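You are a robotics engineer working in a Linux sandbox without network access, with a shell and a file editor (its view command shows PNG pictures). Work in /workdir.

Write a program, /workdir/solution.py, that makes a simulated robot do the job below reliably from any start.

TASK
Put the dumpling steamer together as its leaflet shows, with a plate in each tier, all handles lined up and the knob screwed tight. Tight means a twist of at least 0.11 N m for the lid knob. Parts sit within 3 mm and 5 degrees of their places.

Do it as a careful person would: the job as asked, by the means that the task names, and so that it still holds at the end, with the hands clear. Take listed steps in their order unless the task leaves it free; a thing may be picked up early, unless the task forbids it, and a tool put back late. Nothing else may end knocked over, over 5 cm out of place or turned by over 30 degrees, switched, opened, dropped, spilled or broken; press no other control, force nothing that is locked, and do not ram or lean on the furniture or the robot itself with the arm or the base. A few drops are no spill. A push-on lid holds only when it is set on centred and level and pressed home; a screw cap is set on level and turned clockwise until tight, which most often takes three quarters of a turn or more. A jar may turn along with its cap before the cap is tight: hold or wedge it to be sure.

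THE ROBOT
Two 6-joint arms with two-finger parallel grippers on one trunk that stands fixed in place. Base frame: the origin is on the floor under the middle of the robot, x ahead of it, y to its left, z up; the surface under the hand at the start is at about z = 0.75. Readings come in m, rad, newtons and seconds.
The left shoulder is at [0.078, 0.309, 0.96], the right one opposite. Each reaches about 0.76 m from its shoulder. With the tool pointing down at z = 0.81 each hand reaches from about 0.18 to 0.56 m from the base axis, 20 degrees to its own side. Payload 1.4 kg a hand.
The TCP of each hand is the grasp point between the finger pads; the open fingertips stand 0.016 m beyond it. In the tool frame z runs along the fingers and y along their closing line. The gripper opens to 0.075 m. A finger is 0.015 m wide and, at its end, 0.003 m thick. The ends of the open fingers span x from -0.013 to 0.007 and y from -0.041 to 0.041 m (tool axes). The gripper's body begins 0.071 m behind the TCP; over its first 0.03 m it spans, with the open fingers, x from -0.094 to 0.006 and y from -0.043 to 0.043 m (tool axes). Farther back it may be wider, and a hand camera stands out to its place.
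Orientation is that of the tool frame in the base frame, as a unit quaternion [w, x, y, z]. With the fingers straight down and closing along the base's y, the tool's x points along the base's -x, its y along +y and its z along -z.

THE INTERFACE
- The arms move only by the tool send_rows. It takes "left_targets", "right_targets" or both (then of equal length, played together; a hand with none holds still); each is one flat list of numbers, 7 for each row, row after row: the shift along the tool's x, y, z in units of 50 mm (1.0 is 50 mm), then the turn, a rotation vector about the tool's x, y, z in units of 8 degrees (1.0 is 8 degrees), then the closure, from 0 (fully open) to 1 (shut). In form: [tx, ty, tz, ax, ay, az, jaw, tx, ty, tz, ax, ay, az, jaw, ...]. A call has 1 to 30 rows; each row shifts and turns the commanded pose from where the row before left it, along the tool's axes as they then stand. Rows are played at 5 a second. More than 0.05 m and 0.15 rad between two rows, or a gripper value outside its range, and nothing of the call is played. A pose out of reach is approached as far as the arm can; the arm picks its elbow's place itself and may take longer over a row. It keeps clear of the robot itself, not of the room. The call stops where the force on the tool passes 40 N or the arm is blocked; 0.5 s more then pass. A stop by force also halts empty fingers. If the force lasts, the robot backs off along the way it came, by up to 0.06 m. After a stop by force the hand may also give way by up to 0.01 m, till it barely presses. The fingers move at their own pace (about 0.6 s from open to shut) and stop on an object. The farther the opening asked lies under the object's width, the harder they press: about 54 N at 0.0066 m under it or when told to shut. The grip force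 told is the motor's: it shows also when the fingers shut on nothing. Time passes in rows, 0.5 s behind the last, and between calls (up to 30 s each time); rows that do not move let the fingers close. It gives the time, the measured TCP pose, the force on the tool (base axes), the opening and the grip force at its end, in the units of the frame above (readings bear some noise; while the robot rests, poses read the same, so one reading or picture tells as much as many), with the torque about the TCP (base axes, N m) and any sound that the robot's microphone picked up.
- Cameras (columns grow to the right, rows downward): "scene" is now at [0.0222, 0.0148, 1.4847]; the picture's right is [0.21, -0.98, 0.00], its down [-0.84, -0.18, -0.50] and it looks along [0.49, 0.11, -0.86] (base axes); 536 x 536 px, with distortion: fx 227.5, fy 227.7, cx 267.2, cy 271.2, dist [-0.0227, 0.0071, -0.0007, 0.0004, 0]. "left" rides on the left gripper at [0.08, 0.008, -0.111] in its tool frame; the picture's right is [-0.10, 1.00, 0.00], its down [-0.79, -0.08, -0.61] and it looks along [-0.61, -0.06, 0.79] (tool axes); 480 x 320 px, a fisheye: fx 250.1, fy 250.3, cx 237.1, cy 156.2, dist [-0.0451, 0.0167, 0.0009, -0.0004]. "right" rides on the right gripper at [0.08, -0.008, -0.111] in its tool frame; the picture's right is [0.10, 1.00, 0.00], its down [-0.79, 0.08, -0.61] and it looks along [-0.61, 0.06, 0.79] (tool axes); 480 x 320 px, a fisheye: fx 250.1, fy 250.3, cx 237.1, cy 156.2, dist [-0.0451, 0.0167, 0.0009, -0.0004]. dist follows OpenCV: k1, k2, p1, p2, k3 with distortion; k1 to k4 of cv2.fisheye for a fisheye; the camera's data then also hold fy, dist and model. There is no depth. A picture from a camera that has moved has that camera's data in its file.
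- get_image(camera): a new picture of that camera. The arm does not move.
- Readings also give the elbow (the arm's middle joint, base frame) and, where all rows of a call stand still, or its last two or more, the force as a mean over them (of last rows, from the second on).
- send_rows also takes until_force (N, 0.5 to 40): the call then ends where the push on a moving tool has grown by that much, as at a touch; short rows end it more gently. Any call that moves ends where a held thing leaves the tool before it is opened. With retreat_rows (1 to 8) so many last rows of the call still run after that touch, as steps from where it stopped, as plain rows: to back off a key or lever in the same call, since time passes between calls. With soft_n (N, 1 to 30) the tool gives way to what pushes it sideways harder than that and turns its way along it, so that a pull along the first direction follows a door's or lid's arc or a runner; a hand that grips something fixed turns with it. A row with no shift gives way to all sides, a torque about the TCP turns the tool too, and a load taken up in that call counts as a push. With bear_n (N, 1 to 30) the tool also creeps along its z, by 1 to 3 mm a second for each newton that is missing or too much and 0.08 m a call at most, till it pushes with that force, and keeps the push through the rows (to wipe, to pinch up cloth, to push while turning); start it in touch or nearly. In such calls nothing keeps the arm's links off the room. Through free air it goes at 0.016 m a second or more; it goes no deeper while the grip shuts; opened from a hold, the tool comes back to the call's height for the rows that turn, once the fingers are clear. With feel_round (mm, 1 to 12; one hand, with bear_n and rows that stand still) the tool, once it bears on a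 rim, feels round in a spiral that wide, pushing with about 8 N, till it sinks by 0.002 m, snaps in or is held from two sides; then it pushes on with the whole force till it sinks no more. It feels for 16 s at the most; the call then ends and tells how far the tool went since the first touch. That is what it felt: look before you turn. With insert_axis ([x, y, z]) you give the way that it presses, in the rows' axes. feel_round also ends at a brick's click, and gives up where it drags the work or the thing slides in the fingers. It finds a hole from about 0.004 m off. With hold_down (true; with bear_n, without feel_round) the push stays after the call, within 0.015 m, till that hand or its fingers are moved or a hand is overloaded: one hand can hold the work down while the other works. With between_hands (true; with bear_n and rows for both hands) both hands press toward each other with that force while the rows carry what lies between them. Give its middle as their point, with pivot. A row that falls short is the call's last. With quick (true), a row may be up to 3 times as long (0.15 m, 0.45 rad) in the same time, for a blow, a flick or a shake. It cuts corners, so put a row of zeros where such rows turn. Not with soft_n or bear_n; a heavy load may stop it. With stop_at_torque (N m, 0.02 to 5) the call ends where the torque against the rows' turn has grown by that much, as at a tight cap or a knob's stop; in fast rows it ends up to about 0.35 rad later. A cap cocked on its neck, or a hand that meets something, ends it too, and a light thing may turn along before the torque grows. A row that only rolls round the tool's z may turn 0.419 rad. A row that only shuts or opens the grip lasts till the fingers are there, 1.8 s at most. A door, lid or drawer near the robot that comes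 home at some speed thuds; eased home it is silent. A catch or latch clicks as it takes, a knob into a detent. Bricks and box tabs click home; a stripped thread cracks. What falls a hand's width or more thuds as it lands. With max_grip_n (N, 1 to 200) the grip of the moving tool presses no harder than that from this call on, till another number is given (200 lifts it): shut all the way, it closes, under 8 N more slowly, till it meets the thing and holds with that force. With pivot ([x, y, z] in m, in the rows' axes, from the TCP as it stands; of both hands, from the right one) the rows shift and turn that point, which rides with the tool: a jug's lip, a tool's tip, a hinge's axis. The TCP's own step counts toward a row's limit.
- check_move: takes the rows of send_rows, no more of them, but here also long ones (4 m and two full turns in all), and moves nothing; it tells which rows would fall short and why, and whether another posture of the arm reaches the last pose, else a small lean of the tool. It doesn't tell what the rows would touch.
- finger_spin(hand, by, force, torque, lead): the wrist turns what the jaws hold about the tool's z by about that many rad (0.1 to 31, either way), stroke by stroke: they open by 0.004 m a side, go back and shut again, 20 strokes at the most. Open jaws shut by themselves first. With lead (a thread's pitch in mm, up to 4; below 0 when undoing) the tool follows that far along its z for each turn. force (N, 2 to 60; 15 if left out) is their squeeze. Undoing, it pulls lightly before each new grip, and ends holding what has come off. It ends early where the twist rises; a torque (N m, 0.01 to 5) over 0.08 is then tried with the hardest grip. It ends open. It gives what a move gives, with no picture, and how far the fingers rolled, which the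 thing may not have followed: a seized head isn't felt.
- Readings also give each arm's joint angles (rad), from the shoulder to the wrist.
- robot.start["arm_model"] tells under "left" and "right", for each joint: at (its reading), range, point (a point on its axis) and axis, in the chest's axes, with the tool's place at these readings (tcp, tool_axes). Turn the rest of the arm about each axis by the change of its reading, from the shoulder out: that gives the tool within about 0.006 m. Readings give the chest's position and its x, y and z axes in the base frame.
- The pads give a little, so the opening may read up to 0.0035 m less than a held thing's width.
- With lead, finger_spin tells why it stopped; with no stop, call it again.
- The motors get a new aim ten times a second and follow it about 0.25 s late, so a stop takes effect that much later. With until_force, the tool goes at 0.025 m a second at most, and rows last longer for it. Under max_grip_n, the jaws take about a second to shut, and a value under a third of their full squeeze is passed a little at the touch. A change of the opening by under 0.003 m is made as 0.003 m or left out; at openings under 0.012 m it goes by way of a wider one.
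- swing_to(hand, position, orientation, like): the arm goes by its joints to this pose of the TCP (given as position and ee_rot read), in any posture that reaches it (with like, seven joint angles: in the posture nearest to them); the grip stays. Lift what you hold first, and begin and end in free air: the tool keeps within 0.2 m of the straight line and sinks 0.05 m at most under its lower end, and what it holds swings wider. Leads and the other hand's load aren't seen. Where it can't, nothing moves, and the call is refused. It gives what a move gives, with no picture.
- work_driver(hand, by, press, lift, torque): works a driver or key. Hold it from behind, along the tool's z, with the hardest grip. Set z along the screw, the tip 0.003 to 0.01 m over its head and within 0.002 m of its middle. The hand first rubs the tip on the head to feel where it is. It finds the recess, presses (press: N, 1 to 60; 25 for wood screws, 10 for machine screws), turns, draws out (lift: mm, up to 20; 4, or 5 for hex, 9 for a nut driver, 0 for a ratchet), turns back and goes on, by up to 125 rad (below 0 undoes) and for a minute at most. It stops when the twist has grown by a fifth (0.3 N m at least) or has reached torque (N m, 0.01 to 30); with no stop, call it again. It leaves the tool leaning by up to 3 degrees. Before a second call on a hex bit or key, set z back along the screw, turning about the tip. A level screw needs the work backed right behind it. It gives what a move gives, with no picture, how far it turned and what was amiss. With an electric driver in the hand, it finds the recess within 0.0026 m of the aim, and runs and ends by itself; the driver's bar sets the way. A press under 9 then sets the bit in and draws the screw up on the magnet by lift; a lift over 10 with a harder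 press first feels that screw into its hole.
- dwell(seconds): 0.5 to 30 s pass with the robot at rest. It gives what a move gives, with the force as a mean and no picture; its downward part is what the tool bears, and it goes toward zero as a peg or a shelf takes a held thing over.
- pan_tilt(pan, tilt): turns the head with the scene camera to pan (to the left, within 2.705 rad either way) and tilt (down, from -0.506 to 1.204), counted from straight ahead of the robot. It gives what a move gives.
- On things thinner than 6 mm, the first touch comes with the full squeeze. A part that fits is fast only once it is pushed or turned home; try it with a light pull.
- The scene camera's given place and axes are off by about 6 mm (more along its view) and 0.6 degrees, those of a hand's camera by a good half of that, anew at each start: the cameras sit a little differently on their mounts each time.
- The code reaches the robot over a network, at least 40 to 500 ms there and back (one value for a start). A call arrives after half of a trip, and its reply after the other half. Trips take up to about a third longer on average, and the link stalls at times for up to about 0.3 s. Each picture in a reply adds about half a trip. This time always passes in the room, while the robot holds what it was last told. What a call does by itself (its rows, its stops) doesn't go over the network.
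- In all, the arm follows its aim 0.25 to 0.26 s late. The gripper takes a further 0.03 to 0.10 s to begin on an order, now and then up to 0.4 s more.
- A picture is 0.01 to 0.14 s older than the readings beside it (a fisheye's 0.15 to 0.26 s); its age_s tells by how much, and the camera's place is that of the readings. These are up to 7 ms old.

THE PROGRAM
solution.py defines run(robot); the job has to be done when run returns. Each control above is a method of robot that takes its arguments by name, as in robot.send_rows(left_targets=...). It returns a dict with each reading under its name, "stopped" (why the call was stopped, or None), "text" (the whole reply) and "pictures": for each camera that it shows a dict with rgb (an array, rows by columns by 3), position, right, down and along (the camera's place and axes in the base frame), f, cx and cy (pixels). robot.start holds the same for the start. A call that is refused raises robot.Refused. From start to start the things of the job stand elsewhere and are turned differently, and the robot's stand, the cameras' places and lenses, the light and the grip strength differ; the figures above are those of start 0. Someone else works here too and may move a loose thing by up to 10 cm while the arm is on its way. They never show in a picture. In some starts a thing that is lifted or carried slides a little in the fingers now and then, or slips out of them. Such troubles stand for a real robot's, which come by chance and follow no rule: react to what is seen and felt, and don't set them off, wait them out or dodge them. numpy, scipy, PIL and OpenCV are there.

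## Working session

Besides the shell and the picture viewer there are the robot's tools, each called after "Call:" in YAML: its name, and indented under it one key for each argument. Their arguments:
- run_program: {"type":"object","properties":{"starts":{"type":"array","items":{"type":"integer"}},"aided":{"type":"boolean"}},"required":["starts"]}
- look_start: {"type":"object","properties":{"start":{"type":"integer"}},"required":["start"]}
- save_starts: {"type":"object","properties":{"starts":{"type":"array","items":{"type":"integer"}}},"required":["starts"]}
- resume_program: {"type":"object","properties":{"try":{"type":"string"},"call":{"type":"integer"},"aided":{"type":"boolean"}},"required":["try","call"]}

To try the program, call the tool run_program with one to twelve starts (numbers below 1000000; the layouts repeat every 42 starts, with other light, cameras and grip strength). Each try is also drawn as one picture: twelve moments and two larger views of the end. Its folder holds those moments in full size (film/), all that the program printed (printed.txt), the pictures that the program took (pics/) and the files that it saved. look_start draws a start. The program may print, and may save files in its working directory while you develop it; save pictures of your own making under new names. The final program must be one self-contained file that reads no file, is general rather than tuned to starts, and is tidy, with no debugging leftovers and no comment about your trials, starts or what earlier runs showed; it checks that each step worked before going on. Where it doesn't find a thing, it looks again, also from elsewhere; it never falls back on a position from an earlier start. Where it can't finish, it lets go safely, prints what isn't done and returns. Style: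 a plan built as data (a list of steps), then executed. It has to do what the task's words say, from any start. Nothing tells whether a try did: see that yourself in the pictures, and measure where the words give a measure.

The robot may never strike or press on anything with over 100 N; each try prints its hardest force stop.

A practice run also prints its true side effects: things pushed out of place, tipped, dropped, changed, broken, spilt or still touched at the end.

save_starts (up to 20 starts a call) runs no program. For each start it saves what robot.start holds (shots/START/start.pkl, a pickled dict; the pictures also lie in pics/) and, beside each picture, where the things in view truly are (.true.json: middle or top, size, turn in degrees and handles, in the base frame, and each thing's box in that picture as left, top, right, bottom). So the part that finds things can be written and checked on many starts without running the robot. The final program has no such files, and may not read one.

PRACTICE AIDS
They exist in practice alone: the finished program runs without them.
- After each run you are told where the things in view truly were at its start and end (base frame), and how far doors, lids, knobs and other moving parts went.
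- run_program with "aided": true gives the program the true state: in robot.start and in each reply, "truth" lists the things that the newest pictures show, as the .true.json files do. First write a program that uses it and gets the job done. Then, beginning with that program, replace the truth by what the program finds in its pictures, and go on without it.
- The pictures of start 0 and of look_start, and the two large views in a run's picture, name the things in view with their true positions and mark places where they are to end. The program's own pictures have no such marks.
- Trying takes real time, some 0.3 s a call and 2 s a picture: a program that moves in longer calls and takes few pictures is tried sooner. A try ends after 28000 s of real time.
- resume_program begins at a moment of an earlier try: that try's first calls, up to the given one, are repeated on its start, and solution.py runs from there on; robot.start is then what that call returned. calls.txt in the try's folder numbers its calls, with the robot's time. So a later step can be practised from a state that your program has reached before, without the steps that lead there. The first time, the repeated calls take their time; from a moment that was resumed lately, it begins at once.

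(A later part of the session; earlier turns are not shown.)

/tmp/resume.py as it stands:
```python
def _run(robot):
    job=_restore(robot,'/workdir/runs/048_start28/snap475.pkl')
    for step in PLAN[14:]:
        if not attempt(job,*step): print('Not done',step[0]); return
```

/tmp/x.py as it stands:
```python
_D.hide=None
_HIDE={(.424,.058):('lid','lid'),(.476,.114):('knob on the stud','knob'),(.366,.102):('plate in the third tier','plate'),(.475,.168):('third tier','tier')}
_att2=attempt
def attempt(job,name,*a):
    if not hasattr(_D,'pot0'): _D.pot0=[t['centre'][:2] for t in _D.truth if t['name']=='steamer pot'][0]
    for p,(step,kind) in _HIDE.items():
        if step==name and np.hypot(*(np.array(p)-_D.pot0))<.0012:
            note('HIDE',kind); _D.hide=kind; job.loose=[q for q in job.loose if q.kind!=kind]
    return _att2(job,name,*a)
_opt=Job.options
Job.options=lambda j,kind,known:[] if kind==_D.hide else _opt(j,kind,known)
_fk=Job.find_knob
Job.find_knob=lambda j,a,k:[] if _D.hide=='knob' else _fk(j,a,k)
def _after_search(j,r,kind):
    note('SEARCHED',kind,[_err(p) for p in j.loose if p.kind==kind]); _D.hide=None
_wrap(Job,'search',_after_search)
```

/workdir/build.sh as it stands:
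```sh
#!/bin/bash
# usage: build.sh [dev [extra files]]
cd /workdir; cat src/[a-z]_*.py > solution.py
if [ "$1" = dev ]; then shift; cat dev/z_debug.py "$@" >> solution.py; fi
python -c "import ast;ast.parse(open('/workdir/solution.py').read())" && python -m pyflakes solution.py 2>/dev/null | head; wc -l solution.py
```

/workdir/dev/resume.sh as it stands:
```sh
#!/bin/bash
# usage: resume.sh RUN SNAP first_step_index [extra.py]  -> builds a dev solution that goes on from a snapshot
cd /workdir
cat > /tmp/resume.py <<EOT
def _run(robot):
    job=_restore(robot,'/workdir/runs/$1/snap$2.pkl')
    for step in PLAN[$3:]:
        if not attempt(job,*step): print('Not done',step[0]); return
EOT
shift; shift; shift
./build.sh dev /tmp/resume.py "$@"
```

```bash
cd /workdir; cat src/l_knob.py src/m_run.py src/g_plan.py
```

```text
    # ------------------------------------------------------------ the knob

    def study_knob(self, knob):
        """Looks aslant at the loose knob, in doubt from several sides, to tell how it rests. Returns whether it is there."""
        def suits(gaze):
            before_table = (knob.middle + .04 * gaze)[0] > min(.2, knob.middle[0] - .01)
            return before_table and -.87 < gaze[2] < -.45 and all(gaze @ other < .85 for other in gazes)

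        gazes, scores, frames = [], [], []
        while len(gazes) < 3 and (hand := self.go_to_look(knob.middle, .19, [knob], suits)):
            gazes.append(unit(knob.middle - (hand.T @ hand.mount)[:3, 3]))
            for kept, found in zip((scores, frames), zip(*knob_poses(hand.view(), knob, self.others(knob)))):
                kept.append(found)
            totals = np.maximum(scores, 0).sum(0)
            best = totals.argmax()
            rival = max(total for total, T in zip(totals, frames[0]) if T[:3, 2] @ frames[0][best][:3, 2] < .75)
            if totals[best] > rival + .22 or (len(gazes) > 1 and totals[best] < FOUND['knob']):
                break
        if not gazes or np.max(scores, 0)[best] < FOUND['knob'] + .05:
            self.forget(knob)
            return False
        knob.T = frames[np.argmax(scores, 0)[best]][best]
        return True

    def tippings(self, knob, stack, lean, after, places):
        """(cost, way) for changing the knob's lean and setting it down; the cost includes the moves that must follow."""
        frames, costs = tipping_grips(lean, lean - after)
        ways = []
        for cost, spot in places:
            goals = np.array([resting('knob', spot[:3, 3], yaw, [0, after, 0]) for yaw in np.arange(0, 360, 30) * DEG])
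            for turn in all_round(np.eye(4), 18 if lean == ON_HEAD else 1):
                for way in transfer(knob, goals @ inverse(turn), False, self.others(knob), self.failed, (turn @ frames, costs)):
                    ways.append((way.cost + cost + 1.5, way, spot))
        totals = []
        for cost, way, spot in sorted(ways, key=lambda way: way[0])[:30]:
            lies = after >= ON_SIDE
            T = resting('knob', spot[:3, 3], np.arctan2(way.goal[1, 2], way.goal[0, 2]), [0, lies * ON_SIDE, 0])
            then = ([cost for cost, _ in knob.if_at(T, self.tippings, stack, ON_SIDE, 0, [(0, spot)])] if lies
                    else [way.cost for way in knob.if_at(T, self.to_stack, stack)])
            totals.append((cost + min(then, default=8), way))
        return totals

    def rightings(self, knob, stack):
        """(cost, way) for the next move of a knob that is not upright: from its head onto its side, from there up or aside."""
        lean = min((ON_SIDE, ON_RIM, ON_HEAD), key=lambda lean: abs(lean - tilt_of(knob.T)))
        afters = [max(lean - 83 * DEG, 0)] + [lean] * (lean < ON_HEAD)
        places = self.free_places(knob, stack)[:10]
        return [way for after in afters for way in self.tippings(knob, stack, lean, after, places)]

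    def lay_out_knob(self):
        """Finds the knob. It is moved aside now if the finished stack would be in the way of the hands."""
        finished = self.stack_before('knob')
        for _ in range(4 if self.failures < 3 else 0):
            knob, = self.find('knob')
            upright = tilt_of(knob.T) < ON_SIDE / 2
            nearer = [Part(part.kind, shifted(part.T, .02 * unit((knob.p - part.p) * [1, 1, 0]))) for part in finished]
            if apart(knob.T, finished[0].T) > .22 or (upright and any(way.cost < 2.5 for way in self.to_stack(knob, nearer))):
                return
            ways = self.relays(knob, finished) if upright else self.rightings(knob, finished)
            if not ways:
                return
            way = min(ways, key=lambda way: way[0])[1]
            self.set_down(self.pick(way), way.goal)

    def mount_knob(self):
        """Sets the knob on the lid's stud, so that it sinks to the start of the thread."""
        hand, goal = self.fetch(self.find('knob'))
        knob, lid, seat = hand.load, self.stack[-1], SEAT['knob']

        def at(up, aside=(0, 0, 0)):
            return level(lid.p + UP * (RISE['lid', 'knob'] + up) + aside, yaw_of(goal)) @ hand.grip

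        self.travel(hand, at(seat + .03))
        view = self.look(hand, self.stack, reach=9 * DEG)
        along = unit((lid.p - view.T[:3, 3]) * [1, 1, 0])
        for away, across in np.array([(0, 0), (1.5, 0), (-1.5, 0), (0, 1.5), (0, -1.5), (3, 0), (-3, 0)]) * MM:
            aside = away * along + across * np.cross(UP, along)
            for _ in range(5):
                hand.reach(at(seat + 5 * MM, aside), .8 * MM, 2)
                self.look(hand, [lid])
                if apart(hand.T, at(0, aside)) < .8 * MM:
                    break
            hand.move([at(-4 * MM, aside)], step=1.5 * MM, until_force=25)
            self.look(hand, [lid])
            if knob.p[2] - lid.p[2] < RISE['lid', 'knob'] + 3 * MM:
                break
            hand.move([at(seat + 4 * MM, aside)], **SLOW, onward=True)
        else:
            raise Trouble('the knob does not go onto the stud')
        hand.set_jaws(hand.width + 5 * MM)
        self.release(hand)
        if self.read_knob(hand, knob) > RISE['lid', 'knob'] + seat / 2:
            raise Trouble('the knob has not sunk onto the stud')
        self.loose.remove(knob)
        self.stack.append(knob)

    def plan_stroke(self):
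        """Grips on the knob, one after another, along the longest clockwise turn that the left arm has room for."""
        knob, balls, options = self.stack[-1], self.hands['right'].balls, []
        for tilt in np.array([10, 15, 20, 25, 30]) * DEG:
            grips = np.array([middle_grip('knob', yaw, tilt) for yaw in np.arange(90 * DEG, -151 * DEG, -STRIDE)])
            frames = shifted(grips, knob.p)
            cost = strain('left', frames) + np.where(clearance('left', frames, OPEN, [], balls=balls) < .025, np.inf, 0)
            for count in range(5, 14):
                for k in range(len(grips) - count + 1):
                    reach = np.ptp(joints('left', frames[k:k + count])[:, :5], axis=0).sum()
                    options.append((cost[k:k + count].max() + reach / 2 - count / 3, grips[k:k + count]))
        cost, grips = min(options, key=lambda option: option[0])
        if not np.isfinite(cost):
            raise Trouble('the left arm has no room to turn the knob')
        return grips

    def read_knob(self, hand, knob, reach=5 * DEG):
        """Looks at lid and knob. Returns how high the knob stands on the lid, or infinity if it is not made out."""
        lid = self.handled[-1]
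        knob.T = believed = level([*lid.p[:2], knob.p[2]])
        view = self.look(hand, [lid, knob], reach=reach)
        refine([view], [([lid], FIXED), ([knob], spread_of(0, 3, 0, 0))], (2, 1.5, 1, 1))
        if quality(support(view, [knob])[0]) < FOUND['knob']:
            knob.T = believed
            return np.inf
        hand.trust(view)
        return knob.p[2] - lid.p[2]

    def stroke(self, hand, grips, middle, slowly):
        """Grips the knob, draws it to the middle, and turns it along these grips; slowly, it also bears on it.

        Returns the angle, and whether the twist has ended the stroke."""
        hand.reach(shifted(grips[0], self.stack[-1].p), 1 * MM, 2)
        hand.set_jaws(0, SQUEEZE['knob'])
        if abs(hand.width - WIDTH['knob']) > 3 * MM:
            raise Trouble('the left hand has missed the knob')
        if self.screwed:
            hand.creep(middle)
        frames = shifted(grips, [*(hand.T - grips[0])[:2, 3], self.stack[-1].p[2] - 1 * MM])
        pressed = [pressing(hand.side, T, -UP * (PRESS if slowly else .5)) for T in frames]
        hand.move(pressed[:1], step=6 * MM, onward=True)
        start = hand.read
        try:
            hand.move(pressed[1:], turn=(1.3 if slowly else 5.1) * DEG, onward=True, stop_at_torque=TWIST * (1 + self.failures / 5))
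            if slowly:
                hand.move(frames[-1:], step=10 * MM, onward=True)
        except Trouble as trouble:
            if 'torque' not in str(trouble):
                raise
        return gap(start, hand.read)[1], bool(hand.readings['stopped'])

    def approach_knob(self, grips):
        """Brings the open left hand down round the knob on the lid, and turns it to the middle one of these grips."""
        hand, knob = self.hands['left'], self.stack[-1]
        hand.set_jaws(OPENING['knob'])
        self.travel(hand, back_off(shifted(grips[-1], knob.p), .045))
        self.read_knob(hand, knob, 9 * DEG)
        hand.reach(back_off(shifted(grips[-1], knob.p), .025), 2 * MM)
        for part_way in (grips[-1:], grips[len(grips) // 2:][::-1]):
            self.read_knob(hand, knob)
            hand.move(shifted(part_way, knob.p), step=4 * MM, until_force=20)
        self.read_knob(hand, knob)
        return hand

    def screw_knob(self):
        """The left hand turns the knob till the twist stops it twice; it keeps the lid over the pot as it goes.

        The right one keeps the lid from turning along. Its fingers lie loosely round the handle, so that the two arms
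        do not work against each other through the stack."""
        self.inspect()
        pot, knob = self.stack[0], self.stack[-1]
        self.hold(Part('tier', level([*pot.p[:2], self.handled[-2].p[2]], yaw_of(pot.T))), HANDLE + 2.5 * MM)
        grips = self.plan_stroke()
        hand = self.approach_knob(grips)
        ahead_of_twist = 1 * MM * heading(right_side(pot) - np.pi / 2)    # tightening pushes the lid the other way
        at, was_stopped, middle = len(grips) // 2, False, None
        for _ in range(int(2 * THREAD / (STRIDE * (len(grips) - 1))) + 4):
            hand.move(shifted(grips[at::-1], knob.p))
            height = self.read_knob(hand, knob)
            if middle is None:    # kept as a reading, since later looks take the lid for unmoved
                middle = hand.as_read(shifted(grips[0], [*pot.p[:2], knob.p[2]] + ahead_of_twist))
            slowly = was_stopped or self.screwed + STRIDE * len(grips) > .95 * THREAD
            angle, stopped = self.stroke(hand, grips, hand.true(middle)[:3, 3], slowly)
            self.screwed += angle
            if stopped and was_stopped and angle < 7 * DEG:
                break
            hand.set_jaws(OPENING['knob'])
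            at, was_stopped = min(int(angle / STRIDE), len(grips) - 1), stopped
        else:
            raise Trouble('the knob does not get tight')
        if self.screwed < .9 * THREAD and height > RISE['lid', 'knob'] - 3.5 * MM:
            raise Trouble('the knob jams before it is down')
        hand.creep(hand.true(middle)[:3, 3])
        hand.set_jaws(OPENING['knob'])
        hand.move([back_off(hand.T, .012), back_off(hand.T, .05)], step=.008)
        self.unhold()
    # ------------------------------------------------------------ the steps before and after

    def prepare(self):
        """Sets up the cameras: those on the hands by the fingers, that in the head by what the hands see from near."""
        self.robot.pan_tilt(**HEAD)
        for hand in self.hands.values():
            hand.set_jaws(OPEN)
            self.park(hand)
            hand.calibrate()
        self.loose = []
        pots = self.find('pot')
        parts = [part for part in self.loose if part.kind != 'knob']
        seen = {}
        for part in (min(parts, key=lambda part: part.p[1]), max(parts, key=lambda part: part.p[1]), pots[0]):
            hand, flat = self.go_to_look(part.middle, .22, [part]), part in pots
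            if not hand:
                continue
            view, near = hand.view(), Part(part.kind, level([*part.p[:2], TABLE], yaw_of(part.T)) if flat else part.T)
            if locate(view, [near], spread_of(20, 0 if flat else 3, 0 if flat else 3, 8), (), 11 * DEG, () if flat else LEANS) > SURE[part.kind]:
                hand.trust(view)
                seen[part] = near.T
        if pots[0] not in seen:
            raise Trouble('the pot is not found from near')
        given = self.scene.T @ inverse(self.head_bias)
        self.scene.sigma = spread_of(8, 8, 1.5, 1.5)
        groups = [([part], spread_of(3, 0 if part in pots else 3, 0 if part in pots else 3, 3) if part in seen else spread_of(40, 3, 2.5, 8))
                  for part in parts]
        refine([self.scene], groups, (2, 2, 1.5, 1.5, 1, 1, 1), (), [given] + [seen.get(part, level([*part.p[:2], TABLE + BOARD / 2], yaw_of(part.T))) for part in parts])
        self.head_bias = inverse(given) @ self.scene.T
        self.stack, self.loose = pots, [part for part in parts if part not in pots]

    def put_away(self, hand):
        """Sets a hand's load down on the nearest free spot that it can reach."""
        part = hand.load
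        hand.move([shifted(hand.T, UP * .03)], step=.008)
        turn = rotvec(part.T[:3, :3]) * (tilt_of(part.T) > 20 * DEG)
        costs, goals = zip(*[(cost, resting(part.kind, spot[:3, 3], yaw, turn))
                             for cost, spot in self.free_places(part, self.stack) for yaw in np.arange(0, 360, 30) * DEG])
        frames = place_frames(part.kind, np.array(goals), hand.grip, False)
        costs = costs + strain(hand.side, frames).max(-1)
        for k in np.argsort(costs)[:np.isfinite(costs).sum()]:
            if has_room(hand.side, part.kind, goals[k], frames[k], self.others(part), 10 * MM):
                return self.set_down(hand, goals[k])
        raise Trouble(f'there is no room to set the {part.kind} down')

    def recover(self):
        """Frees the hands after something went wrong; a part that is still held is set down."""
        for hand in self.hands.values():
            if hand.bumped:
                hand.retrace()
            if hand.load:
                self.put_away(hand)
            elif span(hand.T, PARK[hand.side]) > .08:
                hand.set_jaws(hand.opening or min(hand.width + .02, OPEN))
                hand.move([hand.T @ frame(UP * -.04)], step=.01)

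    def withdraw(self):
        self.recover()
        for hand in self.hands.values():
            self.park(hand)


PLAN = [('set up the cameras and find the pot', Job.prepare),
        ('knob within reach', Job.lay_out_knob),
        ('first tier on the pot', Job.add, 'tier'),
        ('line up its handles', Job.line_up),
        ('plate in the first tier', Job.add, 'plate'),
        ('second tier', Job.add, 'tier'),
        ('line up its handles', Job.line_up),
        ('plate in the second tier', Job.add, 'plate'),
        ('third tier', Job.add, 'tier'),
        ('line up its handles', Job.line_up),
        ('plate in the third tier', Job.add, 'plate'),
        ('lid', Job.add, 'lid'),
        ('line up its handles', Job.line_up, 4 * DEG),
        ('knob on the stud', Job.mount_knob),
        ('screw the knob tight', Job.screw_knob),
        ('straighten the stack', Job.line_up, 3.5 * DEG, 2.5 * MM),
        ('hands clear', Job.withdraw)]


def attempt(job, name, step, *arguments):
    """Carries out one step of the plan, trying again after trouble. Returns whether it is done."""
    for job.failures in range(5):
        try:
            if job.failures:
                job.recover()
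            step(job, *arguments)
            return True
        except Exception as trouble:    # whatever it is, the hands must be freed
            print(f'{name}: {trouble}')
    return False


def run(robot):
    job = Job(robot)
    for done, step in enumerate(PLAN):
        if not attempt(job, *step):
            print('Not done:', '; '.join(name for name, *_ in PLAN[done:]))
            attempt(job, 'hands clear', Job.withdraw)
            return


# ---------------------------------------------------------------- choosing grips

SEAT = {'tier': 10 * MM, 'lid': 10 * MM, 'plate': 39 * MM, 'knob': 8 * MM}    # how deep each part sinks into its place
LEAN = {'tier': 6 * DEG, 'lid': 6 * DEG, 'plate': 9 * DEG, 'knob': 0}         # how it leans while it is brought in
DIP = {'tier': 5 * MM, 'lid': 5 * MM, 'plate': 8 * MM}                        # how deep its low edge goes in first
WIDTH = {'tier': 3 * MM, 'lid': 5 * MM, 'plate': 14.5 * MM, 'knob': 31 * MM}  # between the fingers
OPENING = {'tier': 22 * MM, 'lid': 26 * MM, 'plate': 40 * MM, 'knob': 54 * MM}
SQUEEZE = {'tier': 200, 'lid': 200, 'plate': 200, 'knob': 25}
TIP_HEIGHT = {'tier': 31 * MM, 'lid': 34 * MM, 'plate': 8 * MM, 'knob': 11.5 * MM}
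FINGERTIPS = np.array([(-4, 0, 16.5), (6, 0, 16.5)]) * MM


def middle_grip(kind, yaw, tilt):
    """A tool frame in the part's frame, with the pads at its axis."""
    T = tool((0, 0, 0), yaw, tilt)
    pad = apply(T, np.array([-1.5, 0, 9]) * MM)
    return frame((-pad[0], -pad[1], TIP_HEIGHT[kind] - apply(T, FINGERTIPS)[:, 2].min()), T[:3, :3])


@lru_cache
def grips(kind):
    """Tool frames in the part's frame, and a cost for each. A tier is held by its wall, the others by their middle."""
    frames, costs = [], []
    for yaw, tilt in itertools.product(np.arange(0, 360, 10) * DEG, np.arange(0, 56, 5) * DEG):
        for side in (1, -1) if kind == 'tier' else (0,):
            frames.append(shifted(middle_grip(kind, yaw, tilt), side * 70.5 * MM * heading(yaw + np.pi / 2)))
            costs.append(((tilt - 15 * DEG) / (25 * DEG)) ** 2)
    return np.array(frames), np.array(costs)


def tipping_grips(lean, by):
    """Tool frames in the frame of a knob that leans this far, from which the wrist can tip it back by an angle."""
    pad = np.array([-1.5, 0, 9]) * MM
    held = UP * (3.5 if lean == ON_HEAD else 18) * MM
    tilts = np.arange(-38 * DEG, 51 * DEG - by, 5 * DEG)
    tools = [tool((0, 0, 0), yaw, tilt + more) for tilt in tilts for yaw, more in ((0, 0), (np.pi, by))]
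    frames = [frame(held, rot([0, -lean, 0])) @ T @ frame(-pad) for T in tools]
    return np.array(frames), np.repeat(((tilts + by / 2 - 6 * DEG) / (15 * DEG)) ** 2, 2)


def right_side(part):
    """The heading from a part's axis to the handle that lies on the robot's right."""
    return wrap(yaw_of(part.T) + np.pi / 2, np.pi) - np.pi / 2


def twist_of(part, other):
    """The angle from another part's handles to this one's."""
    return wrap(yaw_of(part.T) - yaw_of(other.T), np.pi)


def handle_grip(part, back=0.):
    """The tool frame that takes a part's right handle by its ends, or that lies `back` behind that."""
    out = right_side(part)
    T = tool((0, 0, 0), out + np.pi, 70 * DEG)
    tips = part.p + heading(out) * 80 * MM + UP * (part.shape.handle_z - 7 * MM)
    return shifted(T, tips - apply(T, FINGERTIPS[1] + UP * back))


def back_off(T, height):
    """A tool frame raised by `height`, and drawn back half as far as its fingers lean."""
    return shifted(T, height * (UP - .5 * T[..., :3, 2] * [1, 1, 0]))


def strain(side, frames):
    """A cost for tool frames that grows toward the end of the arm's reach."""
    room = joint_room(side, frames)
    return np.where(room < .07, np.inf, (np.maximum(.35 - room, 0) / .18) ** 2)


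def low_side(kind, grip):
    """The level direction, in the part's frame, of the edge that enters first: at the fingers or toward the wrist."""
    return unit((grip[..., :3, 3] if kind == 'tier' else grip[..., :3, 0] - grip[..., :3, 2]) * [1, 1, 0])


def leaning(kind, grip, share=1.):
    """The part's frame, tipped about its entering edge, in its level frame."""
    low = low_side(kind, grip)
    R = rot(np.cross(UP, low) * LEAN[kind] * share)
    T = np.tile(np.eye(4), R.shape[:-2] + (1, 1))
    T[..., :3, :3], T[..., :3, 3] = R, .068 * (low - (R @ low[..., None])[..., 0])
    return T


@dataclass
class Transfer:
    side: str
    part: Part
    grip: np.ndarray
    goal: np.ndarray
    final: bool
    cost: float


def pick_frames(T, grip):
    at = T @ grip
    return np.stack([at, back_off(at, .012), back_off(at, .025), back_off(at, .055), shifted(at, UP * .03)], -3)


def place_frames(kind, T, grip, final):
    at = T @ grip
    entry = shifted(T @ leaning(kind, grip) @ grip, UP * (SEAT[kind] + .015)) if final else shifted(at, UP * .03)
    return np.stack([at, back_off(at, .012), back_off(at, .025), back_off(at, .05), entry], -3)


def has_room(side, kind, T, frames, others, margin):
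    """Whether the open hand fits at these frames, beside the part at T and the others."""
    part = Part(kind, T)
    floor = min(TABLE + BOARD, part.bottom) + min(4 * MM - margin, 0)
    return (clearance(side, frames, OPENING[kind], others, floor=floor).min() > margin
            and clearance(side, frames, OPENING[kind], [part], floor=0).min() > (5 * MM if kind == 'tier' else 0))


def transfer(part, goals, final, others, failed=(), choice=None, sides=SIGN):
    """The easiest way to carry a part to one of these frames with one grip, in a list that is empty if there is none.

    Grips like those that have failed cost more."""
    frames, costs = choice or grips(part.kind)
    goals, found = np.array(goals), []
    for side in sides:
        cost = costs + strain(side, pick_frames(part.T, frames)).max(-1)
        for T in failed:
            cost = cost + [1.5 * (span(T, part.T @ grip) < .05) for grip in frames]
        index = np.flatnonzero(np.isfinite(cost))
        if len(index):
            at_goal = place_frames(part.kind, goals[:, None], frames[index], final)
            total = cost[index] + strain(side, at_goal).max(-1)
            total += .1 * np.linalg.norm(at_goal[..., 0, :3, 1] - (part.T @ frames[index])[:, :3, 1], axis=-1)
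            found += [(total[g, i], side, index[i], g) for g, i in np.argwhere(np.isfinite(total))]
    fits = {}
    for cost, side, i, g in sorted(found)[:1500]:
        if (side, i) not in fits:
            fits[side, i] = has_room(side, part.kind, part.T, pick_frames(part.T, frames[i]), others, 5 * MM)
        at_goal = place_frames(part.kind, goals[g], frames[i], final)[:4]
        if fits[side, i] and has_room(side, part.kind, goals[g], at_goal, others, (5 if final else 15) * MM):
            return [Transfer(side, part, frames[i], goals[g], final, cost)]
    return []
```

```bash
cd /workdir; rm -rf /tmp/src_052; cp -r src /tmp/src_052; echo "PLAN[15:]=[('inspect',Job.inspect)]" > /tmp/x.py; dev/resume.sh 051_start49 475 14 /tmp/x.py; ls runs/051_start49/snap*; grep -n "^ *47[3-7]" runs/051_start49/calls.txt | cut -c1-160
```

```text
2234 solution.py
runs/051_start49/snap128.pkl
runs/051_start49/snap15.pkl
runs/051_start49/snap158.pkl
runs/051_start49/snap160.pkl
runs/051_start49/snap19.pkl
runs/051_start49/snap259.pkl
runs/051_start49/snap289.pkl
runs/051_start49/snap309.pkl
runs/051_start49/snap413.pkl
runs/051_start49/snap446.pkl
runs/051_start49/snap448.pkl
runs/051_start49/snap47.pkl
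runs/051_start49/snap475.pkl
runs/051_start49/snap49.pkl
runs/051_start49/snap627.pkl
runs/051_start49/snap699.pkl
runs/051_start49/snap705.pkl
473:473 864.4 s send_rows
474:474 866.5 s send_rows
475:475 866.7 s get_image
476:476 868.4 s send_rows
477:477 870.5 s send_rows
```

Call:
resume_program:
  try: "051_start49"
  call: 475
  aided: true

```text
start 49: the program ran to its end; ended at 1414 s after 269 calls; force stops 1, the hardest at 40 N; side effects: none; picture: runs/052_start49/film.png
truly, at the start (base frame, m): steamer pot middle [0.456, 0.108, 0.785], turned -81.0 degrees; steamer tier middle [0.365, 0.34, 0.784], turned -62.0 degrees; perforated plate middle [0.353, -0.109, 0.77], turned -171.0 degrees; steamer tier middle [0.535, 0.34, 0.784], turned -62.0 degrees; perforated plate middle [0.596, -0.125, 0.77], turned 100.0 degrees; steamer tier middle [0.365, 0.53, 0.784], turned -62.0 degrees; perforated plate middle [0.379, -0.287, 0.77], turned 85.0 degrees; steamer lid middle [0.605, 0.6, 0.777], turned 140.0 degrees; lid knob middle [0.275, -0.216, 0.762], turned -78.0 degrees; plate board middle [0.447, -0.193, 0.754], turned -91.0 degrees; tier board middle [0.45, 0.435, 0.754], turned -90.0 degrees
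truly, at the end (base frame, m): steamer pot middle [0.466, 0.117, 0.785], turned -90.0 degrees; steamer tier middle [0.466, 0.117, 0.878], turned -89.0 degrees; steamer tier middle [0.464, 0.117, 0.92], turned -93.0 degrees; steamer tier middle [0.467, 0.117, 0.836], turned -89.0 degrees; steamer lid middle [0.462, 0.117, 0.958], turned 89.0 degrees; lid knob middle [0.462, 0.117, 0.98], turned -67.0 degrees; plate board middle [0.447, -0.193, 0.754], turned -91.0 degrees; tier board middle [0.45, 0.435, 0.754], turned -90.0 degrees
screw the knob tight: the left hand stopped in row 8 (left hand): the force on the tool passed its limit at 40 N (the readings are from after the stop); the commanded pose is now the measured one
inspect: the left camera does not find the knob where it is expected
time 1411.6 calls 744 pics 39 cpu 56
```

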